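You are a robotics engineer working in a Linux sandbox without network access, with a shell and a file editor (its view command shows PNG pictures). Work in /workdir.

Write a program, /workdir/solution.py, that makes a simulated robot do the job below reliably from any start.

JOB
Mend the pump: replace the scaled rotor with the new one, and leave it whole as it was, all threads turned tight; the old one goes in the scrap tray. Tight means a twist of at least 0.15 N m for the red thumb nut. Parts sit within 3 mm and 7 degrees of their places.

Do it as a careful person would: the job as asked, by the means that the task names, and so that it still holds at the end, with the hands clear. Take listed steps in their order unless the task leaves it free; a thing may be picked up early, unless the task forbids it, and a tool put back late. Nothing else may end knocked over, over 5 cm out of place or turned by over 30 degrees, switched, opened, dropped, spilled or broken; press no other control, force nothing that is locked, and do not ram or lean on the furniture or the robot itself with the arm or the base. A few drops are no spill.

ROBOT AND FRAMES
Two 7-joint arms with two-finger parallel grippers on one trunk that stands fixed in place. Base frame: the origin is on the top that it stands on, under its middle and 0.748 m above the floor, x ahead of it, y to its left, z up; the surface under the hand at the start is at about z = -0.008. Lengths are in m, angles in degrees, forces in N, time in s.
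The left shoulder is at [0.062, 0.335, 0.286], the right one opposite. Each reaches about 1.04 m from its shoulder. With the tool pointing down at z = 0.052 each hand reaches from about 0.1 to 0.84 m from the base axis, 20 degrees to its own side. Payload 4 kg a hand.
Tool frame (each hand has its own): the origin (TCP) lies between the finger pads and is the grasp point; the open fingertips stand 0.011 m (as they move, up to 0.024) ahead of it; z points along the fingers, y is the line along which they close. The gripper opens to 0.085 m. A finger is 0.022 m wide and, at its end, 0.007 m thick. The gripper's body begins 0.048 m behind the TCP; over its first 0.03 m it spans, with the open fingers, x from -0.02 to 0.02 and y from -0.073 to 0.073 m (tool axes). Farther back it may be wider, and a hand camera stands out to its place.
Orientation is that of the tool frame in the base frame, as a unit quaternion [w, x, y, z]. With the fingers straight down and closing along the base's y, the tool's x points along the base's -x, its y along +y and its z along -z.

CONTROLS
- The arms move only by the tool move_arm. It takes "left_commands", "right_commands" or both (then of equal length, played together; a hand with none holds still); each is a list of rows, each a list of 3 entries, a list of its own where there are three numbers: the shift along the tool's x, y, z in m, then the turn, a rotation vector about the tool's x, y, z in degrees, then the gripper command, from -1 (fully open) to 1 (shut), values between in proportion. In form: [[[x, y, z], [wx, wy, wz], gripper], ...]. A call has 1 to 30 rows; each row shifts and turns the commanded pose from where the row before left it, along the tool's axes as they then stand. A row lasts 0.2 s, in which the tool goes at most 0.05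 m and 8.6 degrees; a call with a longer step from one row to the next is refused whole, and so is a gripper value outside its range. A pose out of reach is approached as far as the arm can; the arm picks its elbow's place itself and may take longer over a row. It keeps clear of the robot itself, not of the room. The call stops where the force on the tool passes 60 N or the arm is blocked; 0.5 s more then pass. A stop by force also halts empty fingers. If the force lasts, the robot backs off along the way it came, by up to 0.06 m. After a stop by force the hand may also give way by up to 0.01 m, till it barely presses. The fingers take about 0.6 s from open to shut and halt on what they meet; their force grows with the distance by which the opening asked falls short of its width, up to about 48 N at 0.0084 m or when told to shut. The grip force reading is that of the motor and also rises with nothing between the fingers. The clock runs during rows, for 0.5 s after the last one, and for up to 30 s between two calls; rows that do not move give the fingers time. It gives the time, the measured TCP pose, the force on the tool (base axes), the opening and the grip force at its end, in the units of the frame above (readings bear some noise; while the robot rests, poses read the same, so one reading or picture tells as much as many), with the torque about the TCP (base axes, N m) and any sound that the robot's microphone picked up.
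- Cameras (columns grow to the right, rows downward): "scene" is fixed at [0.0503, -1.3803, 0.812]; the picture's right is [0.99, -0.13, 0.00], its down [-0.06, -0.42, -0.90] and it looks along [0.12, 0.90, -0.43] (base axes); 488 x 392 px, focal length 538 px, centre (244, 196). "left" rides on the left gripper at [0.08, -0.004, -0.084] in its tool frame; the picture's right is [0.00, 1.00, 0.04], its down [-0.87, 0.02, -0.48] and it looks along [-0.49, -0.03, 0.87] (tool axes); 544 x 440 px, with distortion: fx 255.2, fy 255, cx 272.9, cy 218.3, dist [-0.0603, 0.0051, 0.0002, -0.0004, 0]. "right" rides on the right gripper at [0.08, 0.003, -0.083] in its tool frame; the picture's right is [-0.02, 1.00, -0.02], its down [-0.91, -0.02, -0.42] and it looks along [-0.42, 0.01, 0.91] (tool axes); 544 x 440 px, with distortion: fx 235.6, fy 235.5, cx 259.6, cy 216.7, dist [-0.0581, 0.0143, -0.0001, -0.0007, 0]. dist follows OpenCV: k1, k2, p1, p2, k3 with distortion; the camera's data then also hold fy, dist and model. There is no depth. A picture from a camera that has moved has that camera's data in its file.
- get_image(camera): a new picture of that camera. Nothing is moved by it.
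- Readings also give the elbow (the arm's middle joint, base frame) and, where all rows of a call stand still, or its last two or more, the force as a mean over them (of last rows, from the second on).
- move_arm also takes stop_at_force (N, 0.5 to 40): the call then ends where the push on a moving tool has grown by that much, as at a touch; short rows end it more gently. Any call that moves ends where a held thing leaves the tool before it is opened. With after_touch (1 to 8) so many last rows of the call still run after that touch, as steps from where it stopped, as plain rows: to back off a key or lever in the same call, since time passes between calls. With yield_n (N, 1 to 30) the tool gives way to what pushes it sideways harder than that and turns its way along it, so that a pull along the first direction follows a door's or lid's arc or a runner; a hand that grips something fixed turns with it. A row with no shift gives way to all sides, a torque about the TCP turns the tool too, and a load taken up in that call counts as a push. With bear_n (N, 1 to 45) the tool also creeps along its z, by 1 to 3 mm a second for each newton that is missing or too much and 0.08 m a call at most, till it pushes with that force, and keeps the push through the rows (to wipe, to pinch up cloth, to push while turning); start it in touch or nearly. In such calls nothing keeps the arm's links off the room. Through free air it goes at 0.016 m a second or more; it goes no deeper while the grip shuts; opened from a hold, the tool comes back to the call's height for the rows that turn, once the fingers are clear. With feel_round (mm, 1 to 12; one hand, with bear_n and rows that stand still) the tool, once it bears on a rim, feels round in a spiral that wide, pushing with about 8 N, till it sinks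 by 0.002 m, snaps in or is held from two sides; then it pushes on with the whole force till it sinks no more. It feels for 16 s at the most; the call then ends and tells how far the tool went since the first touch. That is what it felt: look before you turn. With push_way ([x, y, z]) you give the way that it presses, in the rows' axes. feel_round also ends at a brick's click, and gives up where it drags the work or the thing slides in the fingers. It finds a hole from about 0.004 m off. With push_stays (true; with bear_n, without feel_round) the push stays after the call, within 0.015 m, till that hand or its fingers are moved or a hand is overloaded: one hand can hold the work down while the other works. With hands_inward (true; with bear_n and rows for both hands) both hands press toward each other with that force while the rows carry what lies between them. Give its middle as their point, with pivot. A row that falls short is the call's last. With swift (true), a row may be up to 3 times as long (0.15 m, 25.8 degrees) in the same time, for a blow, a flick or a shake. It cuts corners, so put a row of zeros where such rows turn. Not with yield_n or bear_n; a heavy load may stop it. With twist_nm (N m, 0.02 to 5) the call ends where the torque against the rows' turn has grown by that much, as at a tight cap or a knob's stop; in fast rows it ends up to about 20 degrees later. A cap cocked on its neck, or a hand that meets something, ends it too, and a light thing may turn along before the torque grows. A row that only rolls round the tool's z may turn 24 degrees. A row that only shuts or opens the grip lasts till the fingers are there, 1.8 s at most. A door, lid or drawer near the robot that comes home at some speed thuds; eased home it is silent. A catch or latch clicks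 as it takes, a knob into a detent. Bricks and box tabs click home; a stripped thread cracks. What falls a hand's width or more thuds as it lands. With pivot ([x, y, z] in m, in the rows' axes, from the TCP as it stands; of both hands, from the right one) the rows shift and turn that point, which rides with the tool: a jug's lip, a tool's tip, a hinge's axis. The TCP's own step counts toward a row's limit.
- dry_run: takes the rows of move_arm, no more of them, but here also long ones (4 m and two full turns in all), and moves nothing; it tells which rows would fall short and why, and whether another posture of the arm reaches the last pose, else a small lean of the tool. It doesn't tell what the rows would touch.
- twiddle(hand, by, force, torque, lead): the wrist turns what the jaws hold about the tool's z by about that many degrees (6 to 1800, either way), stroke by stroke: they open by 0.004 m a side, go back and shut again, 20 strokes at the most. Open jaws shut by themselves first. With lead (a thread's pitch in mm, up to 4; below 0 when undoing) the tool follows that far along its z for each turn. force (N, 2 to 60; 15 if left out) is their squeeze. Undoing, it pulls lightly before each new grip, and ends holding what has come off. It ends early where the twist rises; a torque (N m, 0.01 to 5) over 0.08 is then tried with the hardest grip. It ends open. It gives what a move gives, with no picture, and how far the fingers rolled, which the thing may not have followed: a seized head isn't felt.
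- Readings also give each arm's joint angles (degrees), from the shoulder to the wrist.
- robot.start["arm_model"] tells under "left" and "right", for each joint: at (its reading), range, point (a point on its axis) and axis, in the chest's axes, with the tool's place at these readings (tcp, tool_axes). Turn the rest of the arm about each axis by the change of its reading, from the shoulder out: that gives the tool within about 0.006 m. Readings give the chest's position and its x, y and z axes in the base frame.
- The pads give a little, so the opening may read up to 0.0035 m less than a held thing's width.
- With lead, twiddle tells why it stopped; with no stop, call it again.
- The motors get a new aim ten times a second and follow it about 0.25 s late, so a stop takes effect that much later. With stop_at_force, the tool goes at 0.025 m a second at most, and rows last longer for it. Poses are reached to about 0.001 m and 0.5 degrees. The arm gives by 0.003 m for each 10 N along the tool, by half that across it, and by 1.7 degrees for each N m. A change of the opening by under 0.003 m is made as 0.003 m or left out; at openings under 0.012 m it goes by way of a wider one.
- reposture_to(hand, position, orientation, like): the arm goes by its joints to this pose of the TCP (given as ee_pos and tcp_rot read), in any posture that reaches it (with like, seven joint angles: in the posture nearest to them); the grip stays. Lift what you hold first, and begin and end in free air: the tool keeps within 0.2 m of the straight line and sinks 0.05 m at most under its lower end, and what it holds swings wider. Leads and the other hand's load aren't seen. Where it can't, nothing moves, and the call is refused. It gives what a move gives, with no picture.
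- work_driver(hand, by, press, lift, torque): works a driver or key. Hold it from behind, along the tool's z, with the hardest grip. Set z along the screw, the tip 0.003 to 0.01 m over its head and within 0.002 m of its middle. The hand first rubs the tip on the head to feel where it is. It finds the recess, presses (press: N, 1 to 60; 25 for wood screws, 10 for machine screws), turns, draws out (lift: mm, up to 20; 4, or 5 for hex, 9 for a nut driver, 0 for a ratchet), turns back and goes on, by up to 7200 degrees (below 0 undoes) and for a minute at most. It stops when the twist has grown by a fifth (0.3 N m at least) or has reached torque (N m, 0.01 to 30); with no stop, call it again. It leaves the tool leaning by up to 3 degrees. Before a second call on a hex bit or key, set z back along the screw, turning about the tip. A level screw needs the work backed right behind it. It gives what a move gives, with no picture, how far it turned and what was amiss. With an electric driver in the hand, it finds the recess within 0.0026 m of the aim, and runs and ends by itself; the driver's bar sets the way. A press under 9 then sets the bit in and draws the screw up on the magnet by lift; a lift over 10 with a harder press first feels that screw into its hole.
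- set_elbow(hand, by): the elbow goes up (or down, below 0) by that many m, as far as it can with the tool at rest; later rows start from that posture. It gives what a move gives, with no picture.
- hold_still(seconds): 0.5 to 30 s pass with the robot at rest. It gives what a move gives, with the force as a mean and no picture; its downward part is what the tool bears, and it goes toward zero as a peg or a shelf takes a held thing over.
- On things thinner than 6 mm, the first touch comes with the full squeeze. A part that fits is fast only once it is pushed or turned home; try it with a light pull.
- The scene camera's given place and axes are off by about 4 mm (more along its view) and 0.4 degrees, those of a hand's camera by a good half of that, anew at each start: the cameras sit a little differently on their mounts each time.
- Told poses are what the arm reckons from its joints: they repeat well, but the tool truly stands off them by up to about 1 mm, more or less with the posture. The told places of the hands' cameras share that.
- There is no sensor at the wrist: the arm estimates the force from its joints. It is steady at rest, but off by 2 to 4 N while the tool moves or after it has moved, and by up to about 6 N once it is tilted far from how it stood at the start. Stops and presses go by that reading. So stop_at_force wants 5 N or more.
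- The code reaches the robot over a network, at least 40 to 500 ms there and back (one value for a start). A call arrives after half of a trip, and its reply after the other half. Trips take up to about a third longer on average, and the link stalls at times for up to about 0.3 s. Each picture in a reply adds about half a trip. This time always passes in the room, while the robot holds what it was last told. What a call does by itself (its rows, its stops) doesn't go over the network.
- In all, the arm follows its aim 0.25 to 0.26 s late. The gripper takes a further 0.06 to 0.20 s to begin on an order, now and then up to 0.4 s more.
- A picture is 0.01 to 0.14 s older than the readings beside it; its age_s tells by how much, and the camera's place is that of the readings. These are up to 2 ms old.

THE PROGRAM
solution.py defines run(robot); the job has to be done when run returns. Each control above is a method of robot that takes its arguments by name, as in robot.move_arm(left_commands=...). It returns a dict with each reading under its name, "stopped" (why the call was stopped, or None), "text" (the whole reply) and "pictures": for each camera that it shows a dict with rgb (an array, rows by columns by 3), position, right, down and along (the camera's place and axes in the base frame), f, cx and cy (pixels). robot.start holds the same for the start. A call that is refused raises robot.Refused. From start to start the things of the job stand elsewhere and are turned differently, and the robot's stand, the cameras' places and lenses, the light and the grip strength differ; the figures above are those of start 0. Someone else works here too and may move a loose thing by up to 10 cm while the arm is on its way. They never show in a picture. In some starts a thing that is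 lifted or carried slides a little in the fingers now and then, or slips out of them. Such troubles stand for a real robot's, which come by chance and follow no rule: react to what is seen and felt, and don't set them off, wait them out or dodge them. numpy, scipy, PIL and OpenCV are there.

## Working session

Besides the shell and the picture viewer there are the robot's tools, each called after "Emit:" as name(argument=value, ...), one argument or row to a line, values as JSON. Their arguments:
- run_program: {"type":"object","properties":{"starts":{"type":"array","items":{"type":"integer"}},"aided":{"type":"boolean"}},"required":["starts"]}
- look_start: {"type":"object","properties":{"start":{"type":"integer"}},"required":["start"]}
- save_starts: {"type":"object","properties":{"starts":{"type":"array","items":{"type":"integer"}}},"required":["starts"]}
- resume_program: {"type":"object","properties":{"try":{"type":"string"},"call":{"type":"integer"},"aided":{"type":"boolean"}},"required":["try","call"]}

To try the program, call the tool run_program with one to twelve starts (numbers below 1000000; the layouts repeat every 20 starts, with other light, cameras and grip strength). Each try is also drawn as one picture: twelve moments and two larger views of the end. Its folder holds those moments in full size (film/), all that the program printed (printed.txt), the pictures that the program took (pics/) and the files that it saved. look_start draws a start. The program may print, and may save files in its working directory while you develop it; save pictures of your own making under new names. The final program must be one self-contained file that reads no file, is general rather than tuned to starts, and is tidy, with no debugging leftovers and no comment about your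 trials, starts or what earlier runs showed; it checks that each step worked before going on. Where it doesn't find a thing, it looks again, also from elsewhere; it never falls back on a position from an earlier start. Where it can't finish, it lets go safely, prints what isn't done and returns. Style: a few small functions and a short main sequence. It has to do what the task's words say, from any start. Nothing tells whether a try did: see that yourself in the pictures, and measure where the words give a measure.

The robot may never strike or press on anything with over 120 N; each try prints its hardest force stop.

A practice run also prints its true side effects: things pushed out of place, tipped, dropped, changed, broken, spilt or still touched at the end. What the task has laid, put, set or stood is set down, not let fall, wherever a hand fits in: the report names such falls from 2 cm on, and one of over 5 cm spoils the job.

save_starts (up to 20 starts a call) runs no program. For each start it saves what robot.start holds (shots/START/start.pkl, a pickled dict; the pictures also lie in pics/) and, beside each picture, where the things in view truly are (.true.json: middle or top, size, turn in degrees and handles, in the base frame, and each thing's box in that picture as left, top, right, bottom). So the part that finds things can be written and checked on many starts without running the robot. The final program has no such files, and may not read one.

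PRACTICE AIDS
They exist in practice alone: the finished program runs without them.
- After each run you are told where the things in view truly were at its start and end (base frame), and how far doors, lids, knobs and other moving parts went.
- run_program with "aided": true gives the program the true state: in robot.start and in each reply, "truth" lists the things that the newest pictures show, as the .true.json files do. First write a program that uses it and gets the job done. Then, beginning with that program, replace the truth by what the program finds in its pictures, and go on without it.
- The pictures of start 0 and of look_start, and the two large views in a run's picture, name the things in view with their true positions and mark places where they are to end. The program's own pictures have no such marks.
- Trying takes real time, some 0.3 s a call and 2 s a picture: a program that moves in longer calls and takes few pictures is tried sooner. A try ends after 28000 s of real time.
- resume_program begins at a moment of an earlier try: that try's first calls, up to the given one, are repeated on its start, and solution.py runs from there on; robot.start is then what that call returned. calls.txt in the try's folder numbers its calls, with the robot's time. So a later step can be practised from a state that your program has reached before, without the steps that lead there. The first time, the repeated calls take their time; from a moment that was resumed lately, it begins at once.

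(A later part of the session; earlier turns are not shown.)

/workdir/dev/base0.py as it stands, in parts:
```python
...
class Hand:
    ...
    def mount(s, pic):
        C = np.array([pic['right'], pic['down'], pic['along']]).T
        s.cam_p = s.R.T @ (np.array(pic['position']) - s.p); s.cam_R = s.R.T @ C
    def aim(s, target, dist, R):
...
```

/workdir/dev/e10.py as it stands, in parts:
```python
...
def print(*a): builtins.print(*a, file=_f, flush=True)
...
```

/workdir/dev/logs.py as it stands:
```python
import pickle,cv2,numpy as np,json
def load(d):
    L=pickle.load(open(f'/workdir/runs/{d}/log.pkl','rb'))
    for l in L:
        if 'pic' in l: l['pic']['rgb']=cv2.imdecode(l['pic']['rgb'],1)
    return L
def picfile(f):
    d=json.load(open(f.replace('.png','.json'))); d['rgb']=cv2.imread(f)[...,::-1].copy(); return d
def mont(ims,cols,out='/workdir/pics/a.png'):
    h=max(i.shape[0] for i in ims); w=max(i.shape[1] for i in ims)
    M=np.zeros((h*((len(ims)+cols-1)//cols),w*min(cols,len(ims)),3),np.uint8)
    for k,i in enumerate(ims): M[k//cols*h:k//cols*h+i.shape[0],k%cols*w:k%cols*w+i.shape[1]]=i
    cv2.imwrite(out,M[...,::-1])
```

View /workdir/pics/a.png

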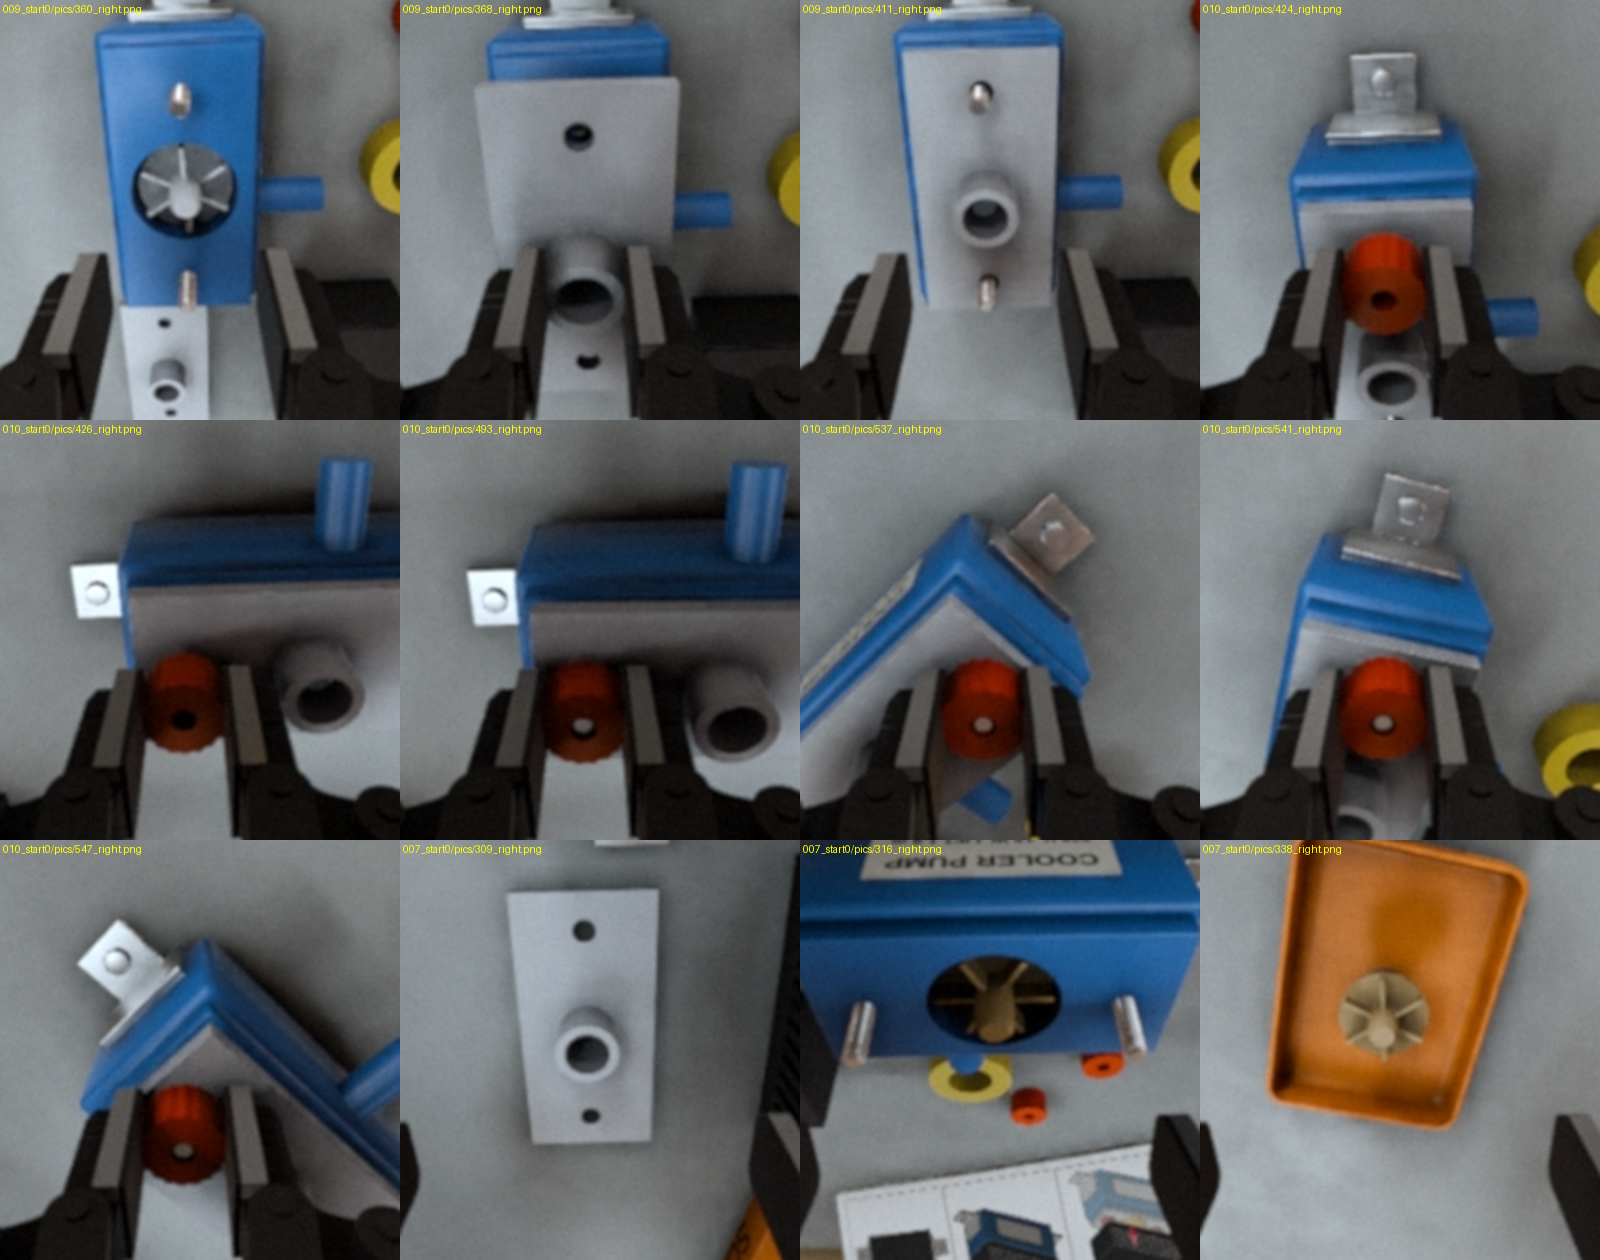

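```bash
mkdir -p /workdir/src && cd /workdir
cat > src/a_geom.py <<'E'
"""Mends the cooler pump: takes it apart, swaps the scaled rotor for the new one and builds it up again."""
from collections import namedtuple
from dataclasses import dataclass, replace

import cv2
import numpy as np
from scipy import ndimage
from scipy.spatial.transform import Rotation

inv = np.linalg.inv
norm = np.linalg.norm


class Trouble(Exception):
    """A step that did not work."""


# ---------------------------------------------------------------- poses (4 x 4 matrices)

def frame(place=(0, 0, 0), yaw=0.0, pitch=0.0, roll=0.0):
    pose = np.eye(4)
    pose[:3, :3] = Rotation.from_euler("ZYX", [yaw, pitch, roll], degrees=True).as_matrix()
    pose[:3, 3] = place
    return pose


def nudge(change):
    """The pose for a shift (m) and a rotation vector (degrees)."""
    pose = np.eye(4)
    pose[:3, :3] = cv2.Rodrigues(np.radians(change[3:6]))[0]
    pose[:3, 3] = change[:3]
    return pose


def carried(pose, points):
    return np.asarray(points) @ pose[:3, :3].T + pose[:3, 3]


def raised(pose, by):
    return frame((0, 0, by)) @ pose


def at_height(pose, z):
    return raised(pose, z - pose[2, 3])


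def bearing(vector):
    return np.degrees(np.arctan2(vector[1], vector[0]))


def wrapped(angle, period=360):
    return (angle + period / 2) % period - period / 2


def turn_vector(pose):
    return Rotation.from_matrix(pose[:3, :3]).as_rotvec(degrees=True)


def distance(a, b):
    return norm(a[:3, 3] - b[:3, 3])


def tilt(pose):
    return np.degrees(np.arccos(np.clip(pose[2, 2], -1, 1)))


# ---------------------------------------------------------------- shapes

class Prism:
    """An upright block with rounded corners, or a hole of that form. Sizes are given in mm."""

    def __init__(self, length, width, bottom, top, corner=0, x=0, y=0, yaw=0, hole=False):
        self.corner, self.bottom, self.top, self.hole = corner / 1e3, bottom / 1e3, top / 1e3, hole
        self.core = np.array([length, width]) / 2e3 - self.corner
        self.pose = frame((x / 1e3, y / 1e3, 0), yaw)
        angles = np.radians(np.arange(1, 362, 2))
        self.outward = np.c_[np.cos(angles), np.sin(angles)]
        self.border = np.sign(self.outward) * self.core + self.corner * self.outward
        run = np.r_[0, np.cumsum(norm(np.diff(self.border, axis=0), axis=1))]
        count = int(np.clip(run[-1] / 0.003, 12, 56))
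        marks = (np.arange(count) + 0.5) / count * run[-1]
        self.rim, ahead = (np.stack([np.interp(m, run, c) for c in self.border.T], 1) for m in (marks, marks + 1e-6))
        self.along = (ahead - self.rim) / 1e-6

    def contains(self, points):
        local = carried(inv(self.pose), points)
        beyond = np.abs(local[..., :2]) - self.core
        depth = self.corner - norm(np.maximum(beyond, 0), axis=-1) - np.minimum(beyond.max(-1), 0)
        return (depth > 1e-4) & (local[..., 2] > self.bottom) & (local[..., 2] < self.top) & (not self.hole)

    def edges(self, eye):
        """Points on the edges that face the eye, each with the edge's direction: rows of six numbers."""
        eye = carried(inv(self.pose), eye)
        away = eye[:2] - self.rim
        facing = (away[:, 0] * self.along[:, 1] > away[:, 1] * self.along[:, 0]) & (not self.hole)
        rows = [(*point, z, *along, 0) for z, is_open in ((self.top, eye[2] > self.top), (self.bottom, eye[2] < self.bottom))
                for point, along in zip(self.rim[facing | is_open], self.along[facing | is_open])]
        grazed = np.diff(((eye[:2] - self.border) * self.outward).sum(1) > 0) & (not self.hole)
        rows += [(*point, z, 0, 0, 1) for point in self.border[1:][grazed]
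                 for z in np.arange(self.bottom + 0.002, self.top, 0.004)]
        rows = np.reshape(rows, (-1, 6))
        return np.c_[carried(self.pose, rows[:, :3]), rows[:, 3:] @ self.pose[:3, :3].T]


def disc(diameter, bottom, top, **more):
    return Prism(diameter, diameter, bottom, top, diameter / 2, **more)


def hidden(points, eye, prisms):
    """Which of the points the prisms hide from the eye."""
    rays = (eye - points) / norm(eye - points, axis=1, keepdims=True)
    steps = points[:, None] + rays[:, None] * np.geomspace(0.0005, 0.4, 60)[:, None]
    return np.any([prism.contains(steps).any(1) for prism in prisms], axis=0)


def fingertip(gap):
    """How far the fingertips stand ahead of the TCP at this opening."""
    return np.sqrt(0.0571 ** 2 - (gap / 2 - 0.0049) ** 2) - 0.0327


def gripper_shape(gap):
    tip, half = fingertip(gap) * 1e3, gap * 500
    pads = [Prism(23, 8, tip - 40, tip + 1, y=side * (half + 4.5)) for side in (-1, 1)]
    links = [Prism(36, 45, -70, tip - 34, y=side * (half + 23)) for side in (-1, 1)]
    return pads + links + [Prism(60, 146, -90, -45)]


def rotor_shape():
    return [disc(18, 0, 30), disc(36, 30, 32), disc(11.3, 32, 52.5)] + [Prism(36, 2, 32, 42, yaw=a) for a in (0, 60, 120)]


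SHAPES = dict(
    strainer=[Prism(115, 59.6, 0, 41)],
    ring=[disc(43, 0, 18), disc(24, 0, 18, hole=True)],
    nut=[disc(22.4, 0, 14.4), disc(6.5, 0, 14.4, hole=True)],
    cover=[Prism(103, 49, 0, 6), disc(21.7, 6, 23), disc(15, 0, 23, hole=True), disc(8, 0, 6, x=38, hole=True), disc(8, 0, 6, x=-38, hole=True)],
    rotor=rotor_shape(),
    tray=[Prism(125, 97, 0, 24, 10)],
)
E
cat > src/b_view.py <<'E'


# ---------------------------------------------------------------- seeing

class View:
    """A picture of the hand camera, with the pose of the tool when it was taken."""

    def __init__(self, picture, tool, gap, mount_error):
        self.tool, self.mount_error, self.gripper = tool, mount_error, gripper_shape(gap)
        self.told = frame(picture["position"])
        self.told[:3, :3] = Rotation.from_matrix(np.c_[picture["right"], picture["down"], picture["along"]]).as_matrix()
        self.focal = np.array([picture["f"], picture.get("fy", picture["f"])])
        self.centre = np.array([picture["cx"], picture["cy"]])
        self.lens = picture.get("dist", np.zeros(5))
        self.rgb = cv2.GaussianBlur(np.asarray(picture["rgb"], np.float32), (0, 0), 0.8)
        slopes = (cv2.Scharr(self.rgb, -1, 1, 0) + 1j * cv2.Scharr(self.rgb, -1, 0, 1)) / 32
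        self.grain = (slopes ** 2).sum(2) / ((np.abs(slopes) ** 2).sum(2) + 16)

    @property
    def camera(self):
        return self.told @ nudge(self.mount_error)

    def pixels(self, points, camera=None):
        """Where points show in the picture, as column + 1j * row."""
        x, y, z = np.moveaxis(carried(inv(self.camera if camera is None else camera), points), -1, 0)
        ray = (x + 1j * y) / np.maximum(z, 1e-3)
        k1, k2, p1, p2, k3 = self.lens
        r2 = np.minimum(np.abs(ray) ** 2, 3.5)
        ray = ray * (1 + r2 * (k1 + r2 * (k2 + r2 * k3)) + 2 * (p2 * ray.real + p1 * ray.imag)) + (p2 + 1j * p1) * r2
        return ray.real * self.focal[0] + self.centre[0] + 1j * (ray.imag * self.focal[1] + self.centre[1])

    def trace(self, edges, pose, camera=None):
        """The pixels of edge points and the unit steps across the edges."""
        here = self.pixels(carried(pose, edges[:, :3]), camera)
        along = self.pixels(carried(pose, edges[:, :3] + 1e-4 * edges[:, 3:]), camera) - here
        return here, 1j * along / (np.abs(along) + 1e-12)

    def visible_edges(self, shape, pose):
        eye = carried(inv(pose), self.camera[:3, 3])
        edges = np.vstack([prism.edges(eye) for prism in shape])
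        edges = edges[~hidden(edges[:, :3], eye, shape)]
        in_tool = inv(self.tool) @ pose
        edges = edges[~hidden(carried(in_tool, edges[:, :3]), carried(in_tool, eye), self.gripper)]
        return edges[sample(np.ones(self.grain.shape, bool), self.trace(edges, pose)[0])]

    def edge_near(self, pixels, across, reach):
        """The picture's edge beside each pixel, and how distinct it is (0 to 1)."""
        steps = np.arange(-reach - 1, reach + 1.1, 0.5)
        line = (pixels[:, None] + across[:, None] * steps).astype(np.complex64)
        colours = cv2.remap(self.rgb, line.real.copy(), line.imag.copy(), cv2.INTER_CUBIC, borderMode=cv2.BORDER_REPLICATE)
        slope = norm(colours[:, 2:] - colours[:, :-2], axis=2)
        before, peak, after = slope[:, :-2], slope[:, 1:-1], slope[:, 2:]
        clear = ((peak > before) & (peak >= after)) * peak ** 2 / (peak ** 2 + 100)
        best = np.arange(len(pixels)), np.argmax(clear * np.exp(-(steps[2:-2] / reach) ** 2), axis=1)
        fine = 0.25 * (after - before)[best] / np.maximum((2 * peak - before - after)[best], 1e-3)
        return pixels + across * (steps[2:-2][best[1]] + np.clip(fine, -0.25, 0.25)), clear[best]


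def sample(image, pixels):
    """The image's values at these pixels, and zero outside it."""
    columns, rows = np.rint(pixels.real).astype(int), np.rint(pixels.imag).astype(int)
    inside = (columns >= 2) & (columns < image.shape[1] - 2) & (rows >= 2) & (rows < image.shape[0] - 2)
    return image[rows * inside, columns * inside] * inside


def fit(shape, pose, views, slack, mount_slack=np.zeros(6), reaches=(5, 3, 2, 1.5, 1.5)):
    """Moves a shape until its edges lie on those in the views.

    slack tells how far it may shift (m) and turn (degrees) about the base's axes, and grow (a share).
    With mount_slack the camera's mount error is corrected as well. Gives the pose and the share of edges found.
    """
    slack = np.r_[slack, mount_slack]
    free, mount = np.flatnonzero(slack), views[0].mount_error.copy()
    amounts = np.zeros(len(slack))

    def placed(change):
        turned = nudge(change) @ np.diag([1 + change[6]] * 3 + [1])
        return frame(pose[:3, 3]) @ turned @ frame(-pose[:3, 3]) @ pose

    def traced(change):
        now = placed(change)
        return np.hstack([v.trace(e, now, v.told @ nudge(mount + change[7:])) for v, e in zip(views, edges)])

    for reach in reaches:
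        edges = [view.visible_edges(shape, placed(amounts * slack)) for view in views]
        if sum(map(len, edges)) < 12:
            return pose, 0.0
        found, clear = np.hstack([v.edge_near(*v.trace(e, placed(amounts * slack)), reach) for v, e in zip(views, edges) if len(e)])
        here, across = traced(amounts * slack)
        miss = ((found - here) / across).real
        rates = np.array([((traced((amounts + 0.01 * unit) * slack)[0] - here) / across).real / 0.01 for unit in np.eye(len(slack))[free]]).T
        step = np.zeros(len(free))
        for _ in range(4):
            weights = clear.real / (1 + ((miss - rates @ step) / (0.3 * reach)) ** 2)
            step = np.linalg.solve(rates.T * weights @ rates + np.eye(len(free)), rates.T @ (weights * miss) - amounts[free])
        amounts[free] += step
        views[0].mount_error[:] = mount + (amounts * slack)[7:]
    now = placed(amounts * slack)
    grain = np.hstack([(sample(v.grain, h) / a ** 2).real for v, e in zip(views, edges) for h, a in [v.trace(e, now)]])
    fit.rms = np.sqrt(np.average((miss - rates @ step) ** 2, weights=weights + 1e-9))
    return now, np.mean(grain * np.exp(-(miss - rates @ step) ** 2 / 2) * (clear.real > 0))
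E
cat > dev/vt.py <<'E'
import sys,glob; sys.path.insert(0,'/workdir/dev')
from logs import *
for f in sorted(glob.glob('/workdir/src/[a-y]_*.py')): exec(compile(open(f).read(),f,'exec'))
np.set_printoptions(suppress=True,precision=4,linewidth=200)
RUNS=[d.split('/')[-2] for d in sorted(glob.glob('/workdir/runs/01[12]_*/log.pkl'))]
def V(l,me):
    T=np.eye(4); T[:3,:3]=l['R']; T[:3,3]=l['p']; v=View(l['pic'],T,l['gap'],me); v.raw=l['pic']['rgb']; return v
def truth(L,name,upto=None):
    for l in (L if upto is None else L[:upto+1][::-1]):
        for t in l['truth'] or []:
            if t['name']==name and 'centre' in t: return t
def tpose(t,s=1): return frame([*t['centre'][:2],t['foot_top_z'][0]],t['yaw'])@np.diag([s,s,s,1])
def overlay(v,shape,pose,size=400,im=None):
    e=v.visible_edges(shape,pose)
    if len(e)==0: return cv2.resize(v.raw,(size,size))
    h,a=v.trace(e,pose); c=(h.real.min()+h.real.max())/2+1j*(h.imag.min()+h.imag.max())/2
    r=max(np.abs((h-c).real).max(),np.abs((h-c).imag).max())*1.2+4; k=size/2/r
    M=np.array([[k,0,size/2-k*c.real],[0,k,size/2-k*c.imag]]); im=cv2.warpAffine(v.raw,M,(size,size),flags=cv2.INTER_CUBIC)
    im=(255*(im/255.)**0.75).astype(np.uint8)
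    for p in (h-c)*k+size/2*(1+1j): cv2.circle(im,(int(p.real*16),int(p.imag*16)),20,(0,255,0),-1,cv2.LINE_AA,4)
    return im
def scale_of(p): return norm(p[:3,0])
E
cat > dev/t1.py <<'E'
from vt import *
import time
ims=[]; out={}
for d in RUNS:
    L=load(d); t=truth(L,'pump strainer'); me=np.zeros(6)
    vs=[V(l,me) for l in L if l['tag']=='cal' ]+[V(L[5],me)]+[V(l,me) for l in L[:11] if l['tag'] in('over pump strainer',)]
    s=t['size'][0]/.115; t0=time.time()
    p,sc=fit(SHAPES['strainer'],tpose(t,s),vs,[.01,.01,.01,0,0,5,.05],[.0025]*3+[.3]*3,(8,5,3,2,1.5,1.5))
    g=[l['gap'] for l in L if l['tag']=='grip'][:1]
    mt=vs[0].tool[:3,:3].T@vs[0].told[:3,:3]@me[:3]
    print(d,'err',((p[:3,3]-tpose(t)[:3,3])*1e3).round(1),'yaw %.1f'%wrapped(bearing(p[:,0])-t['yaw']),'s %.3f %.3f'%(scale_of(p),s),np.array(g)/.0595,'mount',(mt*1e3).round(1),me[3:].round(2),'sc %.2f rms %.2f t %.1f'%(sc,fit.rms,time.time()-t0))
    out[d]=(me,p)
    if len(ims)<12: ims+=[overlay(v,SHAPES['strainer'],p) for v in vs[:4]]
mont(ims,4); pickle.dump(out,open('/workdir/dev/cal.pkl','wb'))
E
cd dev && python t1.py
```

```text
011_start0 err [-1.1  0.  -0.9] yaw -0.1 s 0.996 1.000 [1.] mount [ 0.5  0.1 -0.2] [0.24 0.01 0.09] sc 0.76 rms 0.27 t 0.1
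011_start1 err [-0.2  0.2 -0.1] yaw 0.1 s 0.952 0.957 [0.9546] mount [ 0.1 -0.2  0.1] [0.08 0.07 0.11] sc 0.81 rms 0.27 t 0.1
011_start2 err [-0.4  0.2 -2.5] yaw 0.0 s 0.936 0.948 [0.9479] mount [ 2.6  1.6 -0.1] [0.16 0.14 0.07] sc 0.78 rms 0.27 t 0.1
011_start3 err [ 0.4  0.6 -0.3] yaw -0.1 s 0.979 0.983 [0.9899] mount [-1.1  0.5 -0.1] [ 0.07 -0.04 -0.06] sc 0.75 rms 0.28 t 0.1
011_start4 err [-0.3  1.3  1.3] yaw 0.1 s 0.905 0.913 [0.9143] mount [-2.1 -0.  -0. ] [-0.09  0.13  0.19] sc 0.74 rms 0.28 t 0.1
011_start5 err [-0.3  0.2 -5.5] yaw 0.2 s 1.043 1.052 [1.0471] mount [ 3.1  1.  -0.5] [0.03 0.05 0.01] sc 0.82 rms 0.29 t 0.1
011_start6 err [-0.6  0.1  3.7] yaw 0.0 s 0.938 0.957 [0.9529] mount [1.9 0.5 0.2] [-0.09  0.09  0.01] sc 0.76 rms 0.26 t 0.1
011_start7 err [0.  0.2 1.7] yaw -0.3 s 1.036 1.043 [1.042] mount [ 0.9 -1.5  0.1] [-0.03 -0.02 -0.03] sc 0.84 rms 0.25 t 0.1
011_start8 err [-0.2  0.2 -3.8] yaw -0.5 s 0.934 0.948 [0.9479] mount [ 2.7  1.  -0.3] [ 0.06 -0.02 -0.09] sc 0.76 rms 0.28 t 0.1
011_start9 err [0.4 0.2 0.7] yaw 0.2 s 1.017 1.026 [1.0286] mount [ 3.4 -0.8 -0. ] [-0.04 -0.1  -0.01] sc 0.82 rms 0.28 t 0.1
012_start10 err [-0.8  0.2 -3.4] yaw 0.3 s 0.900 0.913 [0.9143] mount [ 2.3  2.6 -0.1] [-0.04  0.02 -0.07] sc 0.77 rms 0.28 t 0.1
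012_start12 err [ 0.5  0.8 -2.8] yaw 0.0 s 0.934 0.939 [0.7462] mount [-0.6 -1.4 -0.2] [-0.18  0.07  0.05] sc 0.81 rms 0.24 t 0.1
012_start13 err [0.1 0.1 7.4] yaw 0.1 s 0.946 0.957 [0.9563] mount [-3.9  1.9  0.4] [-0.27 -0.43 -0.14] sc 0.75 rms 0.29 t 0.1
012_start14 err [ 0.1 -0.2 -0.1] yaw 0.2 s 0.913 0.913 [0.9193] mount [-0.1 -1.4 -0.1] [-0.31  0.26  0.16] sc 0.77 rms 0.26 t 0.1
012_start15 err [-0.2  0.5 -1.5] yaw -0.5 s 0.947 0.957 [0.9529] mount [ 1.6  3.  -0.2] [-0.05  0.02  0.08] sc 0.81 rms 0.28 t 0.1
012_start16 err [0.5 0.4 0.2] yaw 0.0 s 1.043 1.043 [0.8454] mount [-0.3  0.8 -0. ] [-0.01  0.1   0.09] sc 0.77 rms 0.22 t 0.1
012_start17 err [-0.8  0.7 -1.7] yaw -0.2 s 0.929 0.939 [0.7479] mount [ 0.7  0.9 -0.2] [-0.08  0.1   0.1 ] sc 0.85 rms 0.22 t 0.1
012_start18 err [ 0.8  0.4 -0.4] yaw -0.1 s 1.004 1.017 [0.8269] mount [ 0.  -0.7 -0.1] [-0.1  -0.06  0.04] sc 0.73 rms 0.26 t 0.1
012_start19 err [-0.1 -0.2  0. ] yaw -0.1 s 0.957 0.957 [] mount [ 0.6 -1.1  0.1] [-0.1  -0.    0.01] sc 0.72 rms 0.30 t 0.1
012_start21 err [-0.3 -0.9  1.3] yaw 0.2 s 0.940 0.957 [0.7597] mount [-0.2 -0.4  0.1] [0.   0.12 0.14] sc 0.78 rms 0.26 t 0.1
012_start29 err [-0.3  0.3  2.3] yaw 0.3 s 1.019 1.026 [1.0286] mount [-1.4 -0.1  0.1] [-0.39  0.1  -0.  ] sc 0.75 rms 0.28 t 0.1
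012_start51 err [ 0.1  0.5 -3. ] yaw -0.3 s 0.899 0.904 [0.9092] mount [ 1.5 -0.6 -0.1] [-0.12  0.14  0.05] sc 0.78 rms 0.26 t 0.1
```

View /workdir/pics/a.png

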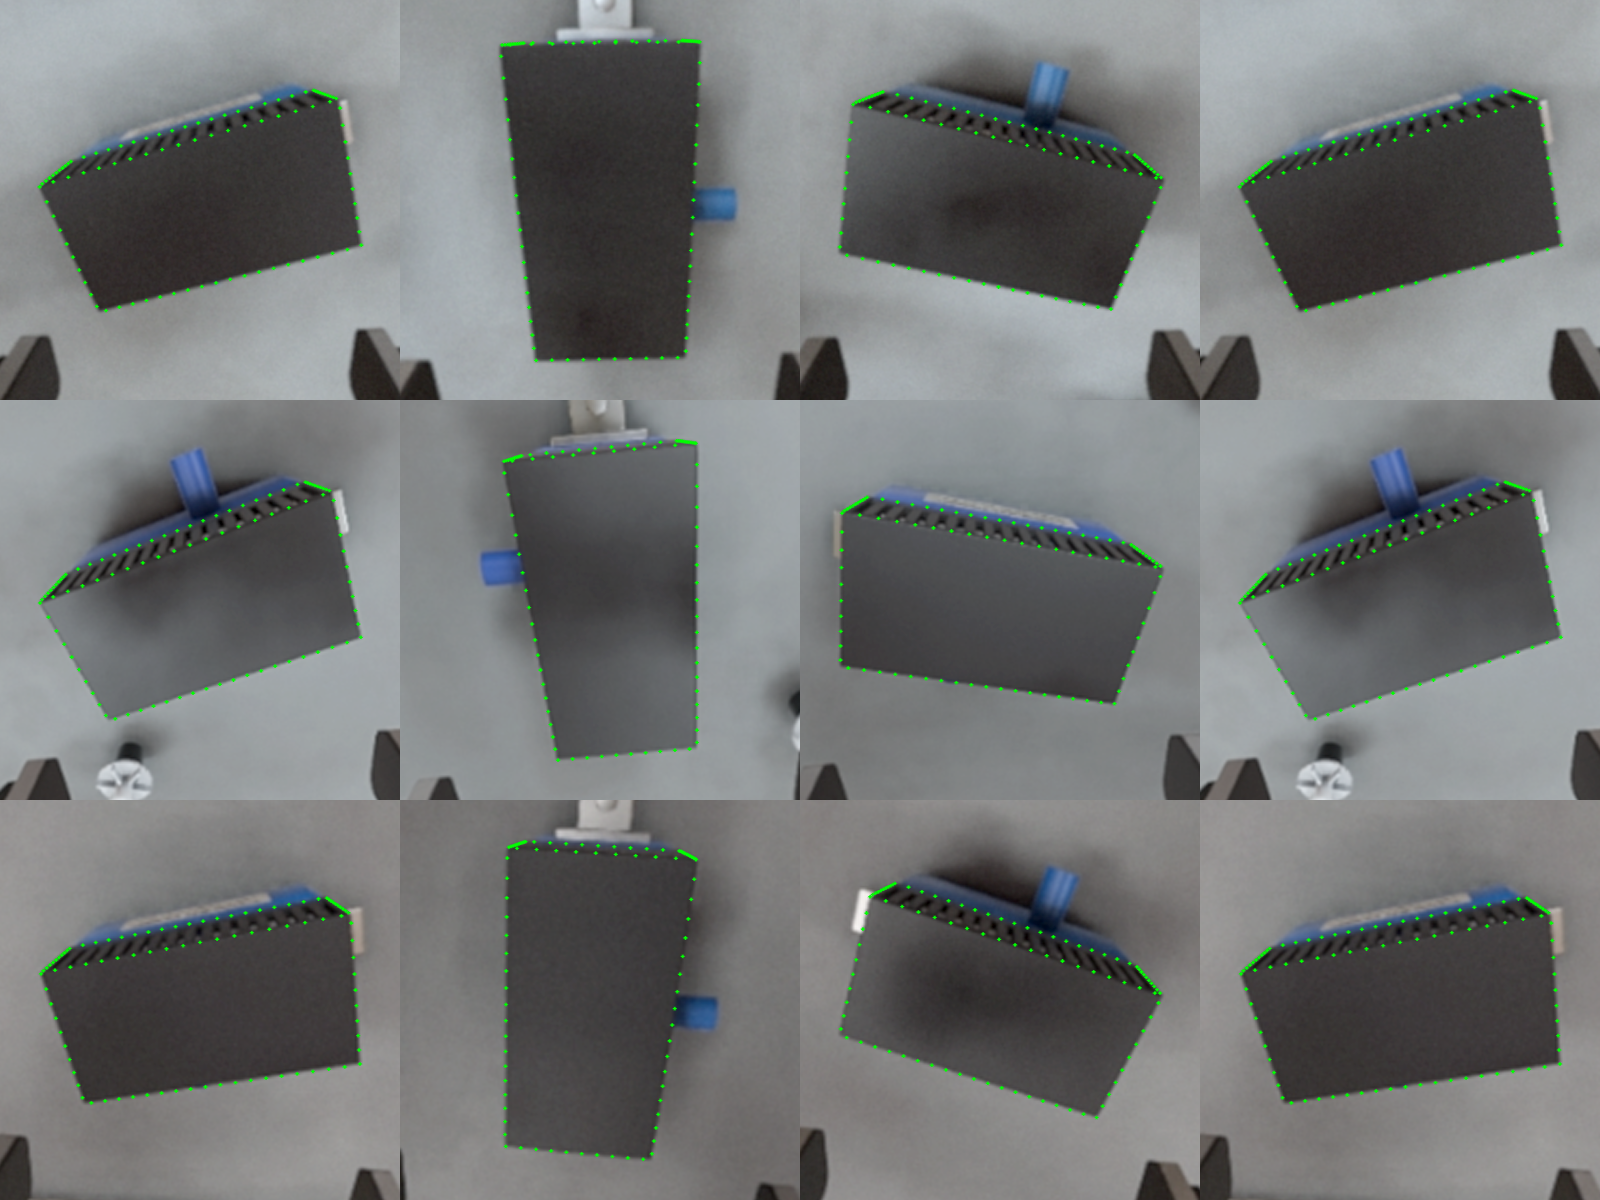

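```bash
cd /workdir/dev && cat > t1.py <<'E'
from vt import *
import time
res={}; out={}
for d in RUNS:
    L=load(d); t=truth(L,'pump strainer')
    g=[l['gap'] for l in L if l['tag']=='grip'][:1]; s=t['size'][0]/.115
    if not g or abs(g[0]/.0595-s)>.02: continue
    for gam in (2.2,1.5,1):
        me=np.zeros(6)
        vs=[V(l,me) for l in L if l['tag']=='cal' ]+[V(L[4],me)]+[V(l,me) for l in L[:11] if l['tag'] in('over pump strainer','near pump strainer')]
        for v in vs: v.rgb=cv2.GaussianBlur((128*(v.raw/128.)**gam).astype(np.float32),(0,0),.8)
        p,sc=fit(SHAPES['strainer'],tpose(t,s),vs,[.01,.01,.0005,0,0,5,.05],[.0015,.0015,.004]+[.3]*3,(8,5,3,2,1.5,1.5))
        res.setdefault(gam,[]).append([*((p[:3,3]-tpose(t)[:3,3])*1e3),100*(scale_of(p)-g[0]/.0595),*me[:3]*1e3,*me[3:],sc,fit.rms])
    out[d]=(me,g[0]/.0595)
for k,r in res.items(): print(k,np.mean(r,0).round(2),'\n   ',np.std(r,0).round(2))
pickle.dump(out,open('/workdir/dev/cal.pkl','wb'))
print([(i,l['tag']) for i,l in enumerate(load('011_start0'))])
E
python t1.py
```

```text
2.2 [-0.2   0.21  0.03 -0.47  0.46 -0.82 -1.   -0.16  0.01 -0.01  0.79  0.24] 
    [0.37 0.36 0.07 0.24 1.13 1.21 3.47 0.15 0.15 0.15 0.03 0.01]
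1.5 [-0.21  0.25  0.03 -0.66  0.44 -0.85 -0.89 -0.15  0.01 -0.    0.8   0.25] 
    [0.37 0.36 0.07 0.25 1.11 1.2  3.47 0.15 0.15 0.14 0.03 0.01]
1 [-0.22  0.29  0.03 -0.82  0.43 -0.84 -0.78 -0.14  0.02  0.    0.8   0.26] 
    [0.37 0.35 0.07 0.29 1.1  1.2  3.43 0.15 0.16 0.14 0.03 0.01]
[(0, 'start'), (1, 'start'), (2, 'survey'), (3, 'survey'), (4, 'survey'), (5, 'cal'), (6, 'cal'), (7, 'cal'), (8, 'over pump strainer'), (9, 'near pump strainer'), (10, 'grip'), (11, 'carry'), (12, 'carry'), (13, 'carry'), (14, 'carry'), (15, 'set'), (16, 'after pump strainer'), (17, 'over filter ring'), (18, 'near filter ring'), (19, 'grip'), (20, 'carry'), (21, 'carry'), (22, 'carry'), (23, 'carry'), (24, 'set'), (25, 'after filter ring'), (26, 'over filter ring'), (27, 'near filter ring'), (28, 'grip'), (29, 'carry'), (30, 'carry'), (31, 'carry'), (32, 'carry'), (33, 'set'), (34, 'after filter ring'), (35, 'over pump strainer'), (36, 'near pump strainer'), (37, 'grip'), (38, 'carry'), (39, 'carry'), (40, 'carry'), (41, 'carry'), (42, 'set'), (43, 'after pump strainer'), (44, 'over new rotor'), (45, 'near new rotor'), (46, 'grip'), (47, 'carry'), (48, 'carry'), (49, 'carry'), (50, 'carry'), (51, 'set'), (52, 'after new rotor')]
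```

```bash
cd /workdir && python - <<'E'
s=open('src/b_view.py').read()
s=s.replace('''        slopes = (cv2.Scharr''','''        self.light = cv2.GaussianBlur(np.asarray(picture["rgb"], np.float32) ** 2, (0, 0), 0.8)
        slopes = (cv2.Scharr''')
s=s.replace('''        colours = cv2.remap(self.rgb, line.real.copy(), line.imag.copy(), cv2.INTER_CUBIC, borderMode=cv2.BORDER_REPLICATE)
        slope = norm(colours[:, 2:] - colours[:, :-2], axis=2)
''','''        light = cv2.remap(self.light, line.real.copy(), line.imag.copy(), cv2.INTER_CUBIC, borderMode=cv2.BORDER_REPLICATE)
        slope = norm((light[:, 2:] - light[:, :-2]) / np.sqrt(4 * light.mean(1, keepdims=True) + 400), axis=2)
''')
open('src/b_view.py','w').write(s)
E
cd dev && sed -i 's/for gam in (2.2,1.5,1)/for gam in (2,)/; /v.rgb=cv2/d' t1.py && python t1.py | head -2 && cat > t2.py <<'E'
from vt import *
CAL=pickle.load(open('cal.pkl','rb'))
def tune(make,x0,groups,steps=(1,.5,.25),slack=[.002,.002,.0004,0,0,8,0]):
    x=np.array(x0,float)
    def ev(x,keep=False):
        sh=make(*x); tot=[]
        for g in groups:
            p,sc=fit(sh,g[1],g[0],slack,reaches=(3,2,1.5) if keep else (1.5,1.5)); tot.append(sc-0.3*fit.rms)
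            if keep: g[1]=at_height(p,g[1][2,3])
        return np.mean(tot)
    ev(x,True); best=ev(x)
    for st in steps:
        for it in range(4):
            ch=False
            for i in range(len(x)):
                for sg in (1,-1):
                    y=x.copy(); y[i]+=sg*st; e=ev(y)
                    if e>best: best,x,ch=e,y,True; break
            if not ch: break
        print(st,x,best,flush=True); ev(x,True); best=ev(x)
    return x
def groups_for(name,tags,n=6):
    G=[]
    for d,(me,s) in list(CAL.items()):
        L=load(d); idx=[i for i,l in enumerate(L) if l['tag']=='near '+name]
        if not idx: continue
        i=idx[-1] if 'ring' in name else idx[0]; t=truth(L,name,i); p=tpose(t,s)
        vs=[V(L[k],me) for k in (i-1,i,i+1)]+[V(l,me) for l in L[:i] if l['tag'] in tags]
        vs=[v for v in vs if len(v.visible_edges(SHAPES['ring'],p))>40]
        G.append([vs,p])
        if len(G)>=n: break
    return G
if __name__=='__main__':
    G=groups_for('new rotor',('cal',),5)
    mk=lambda a,b,c,d,e,f,g,h,i:[disc(a,0,b),disc(c,b,d),disc(e,d,f)]+[Prism(g,h,d,i,yaw=k) for k in(0,60,120)]
    x=tune(mk,[17,28,36,30,11.3,52.5,36,2,42],G)
    ims=[overlay(v,mk(*x),g[1]) for g in G[:2] for v in g[0][:6]]
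    G=groups_for('filter ring',(),6)
    mk=lambda a,b,c:[disc(a,0,c),disc(b,0,c,hole=True)]
    x=tune(mk,[43,24,18],G)
    ims+=[overlay(v,mk(*x),g[1]) for g in G[:1] for v in g[0][:4]]
    mont(ims,4)
E
time python t2.py
```

```text
2 [-0.2   0.23  0.03 -0.51  0.45 -0.87 -0.98 -0.17  0.01 -0.01  0.79  0.25] 
    [0.37 0.36 0.07 0.24 1.13 1.21 3.48 0.14 0.15 0.14 0.03 0.01]
1 [18.  31.  36.  33.   9.3 51.5 35.   2.  39. ] 0.3416850925265087
0.5 [18.  31.  36.  32.5  9.8 51.5 35.   2.  39. ] 0.3474058216807415
0.25 [18.25 31.   36.   32.5   9.8  51.5  35.    2.   39.  ] 0.34716975209566237
1 [43. 23. 18.] 0.706791298439103
0.5 [43.  23.  18.5] 0.7120847661642462
0.25 [43.   23.25 18.5 ] 0.7168885207663616
real	1m45.759s
user	1m45.723s
sys	0m0.236s
```

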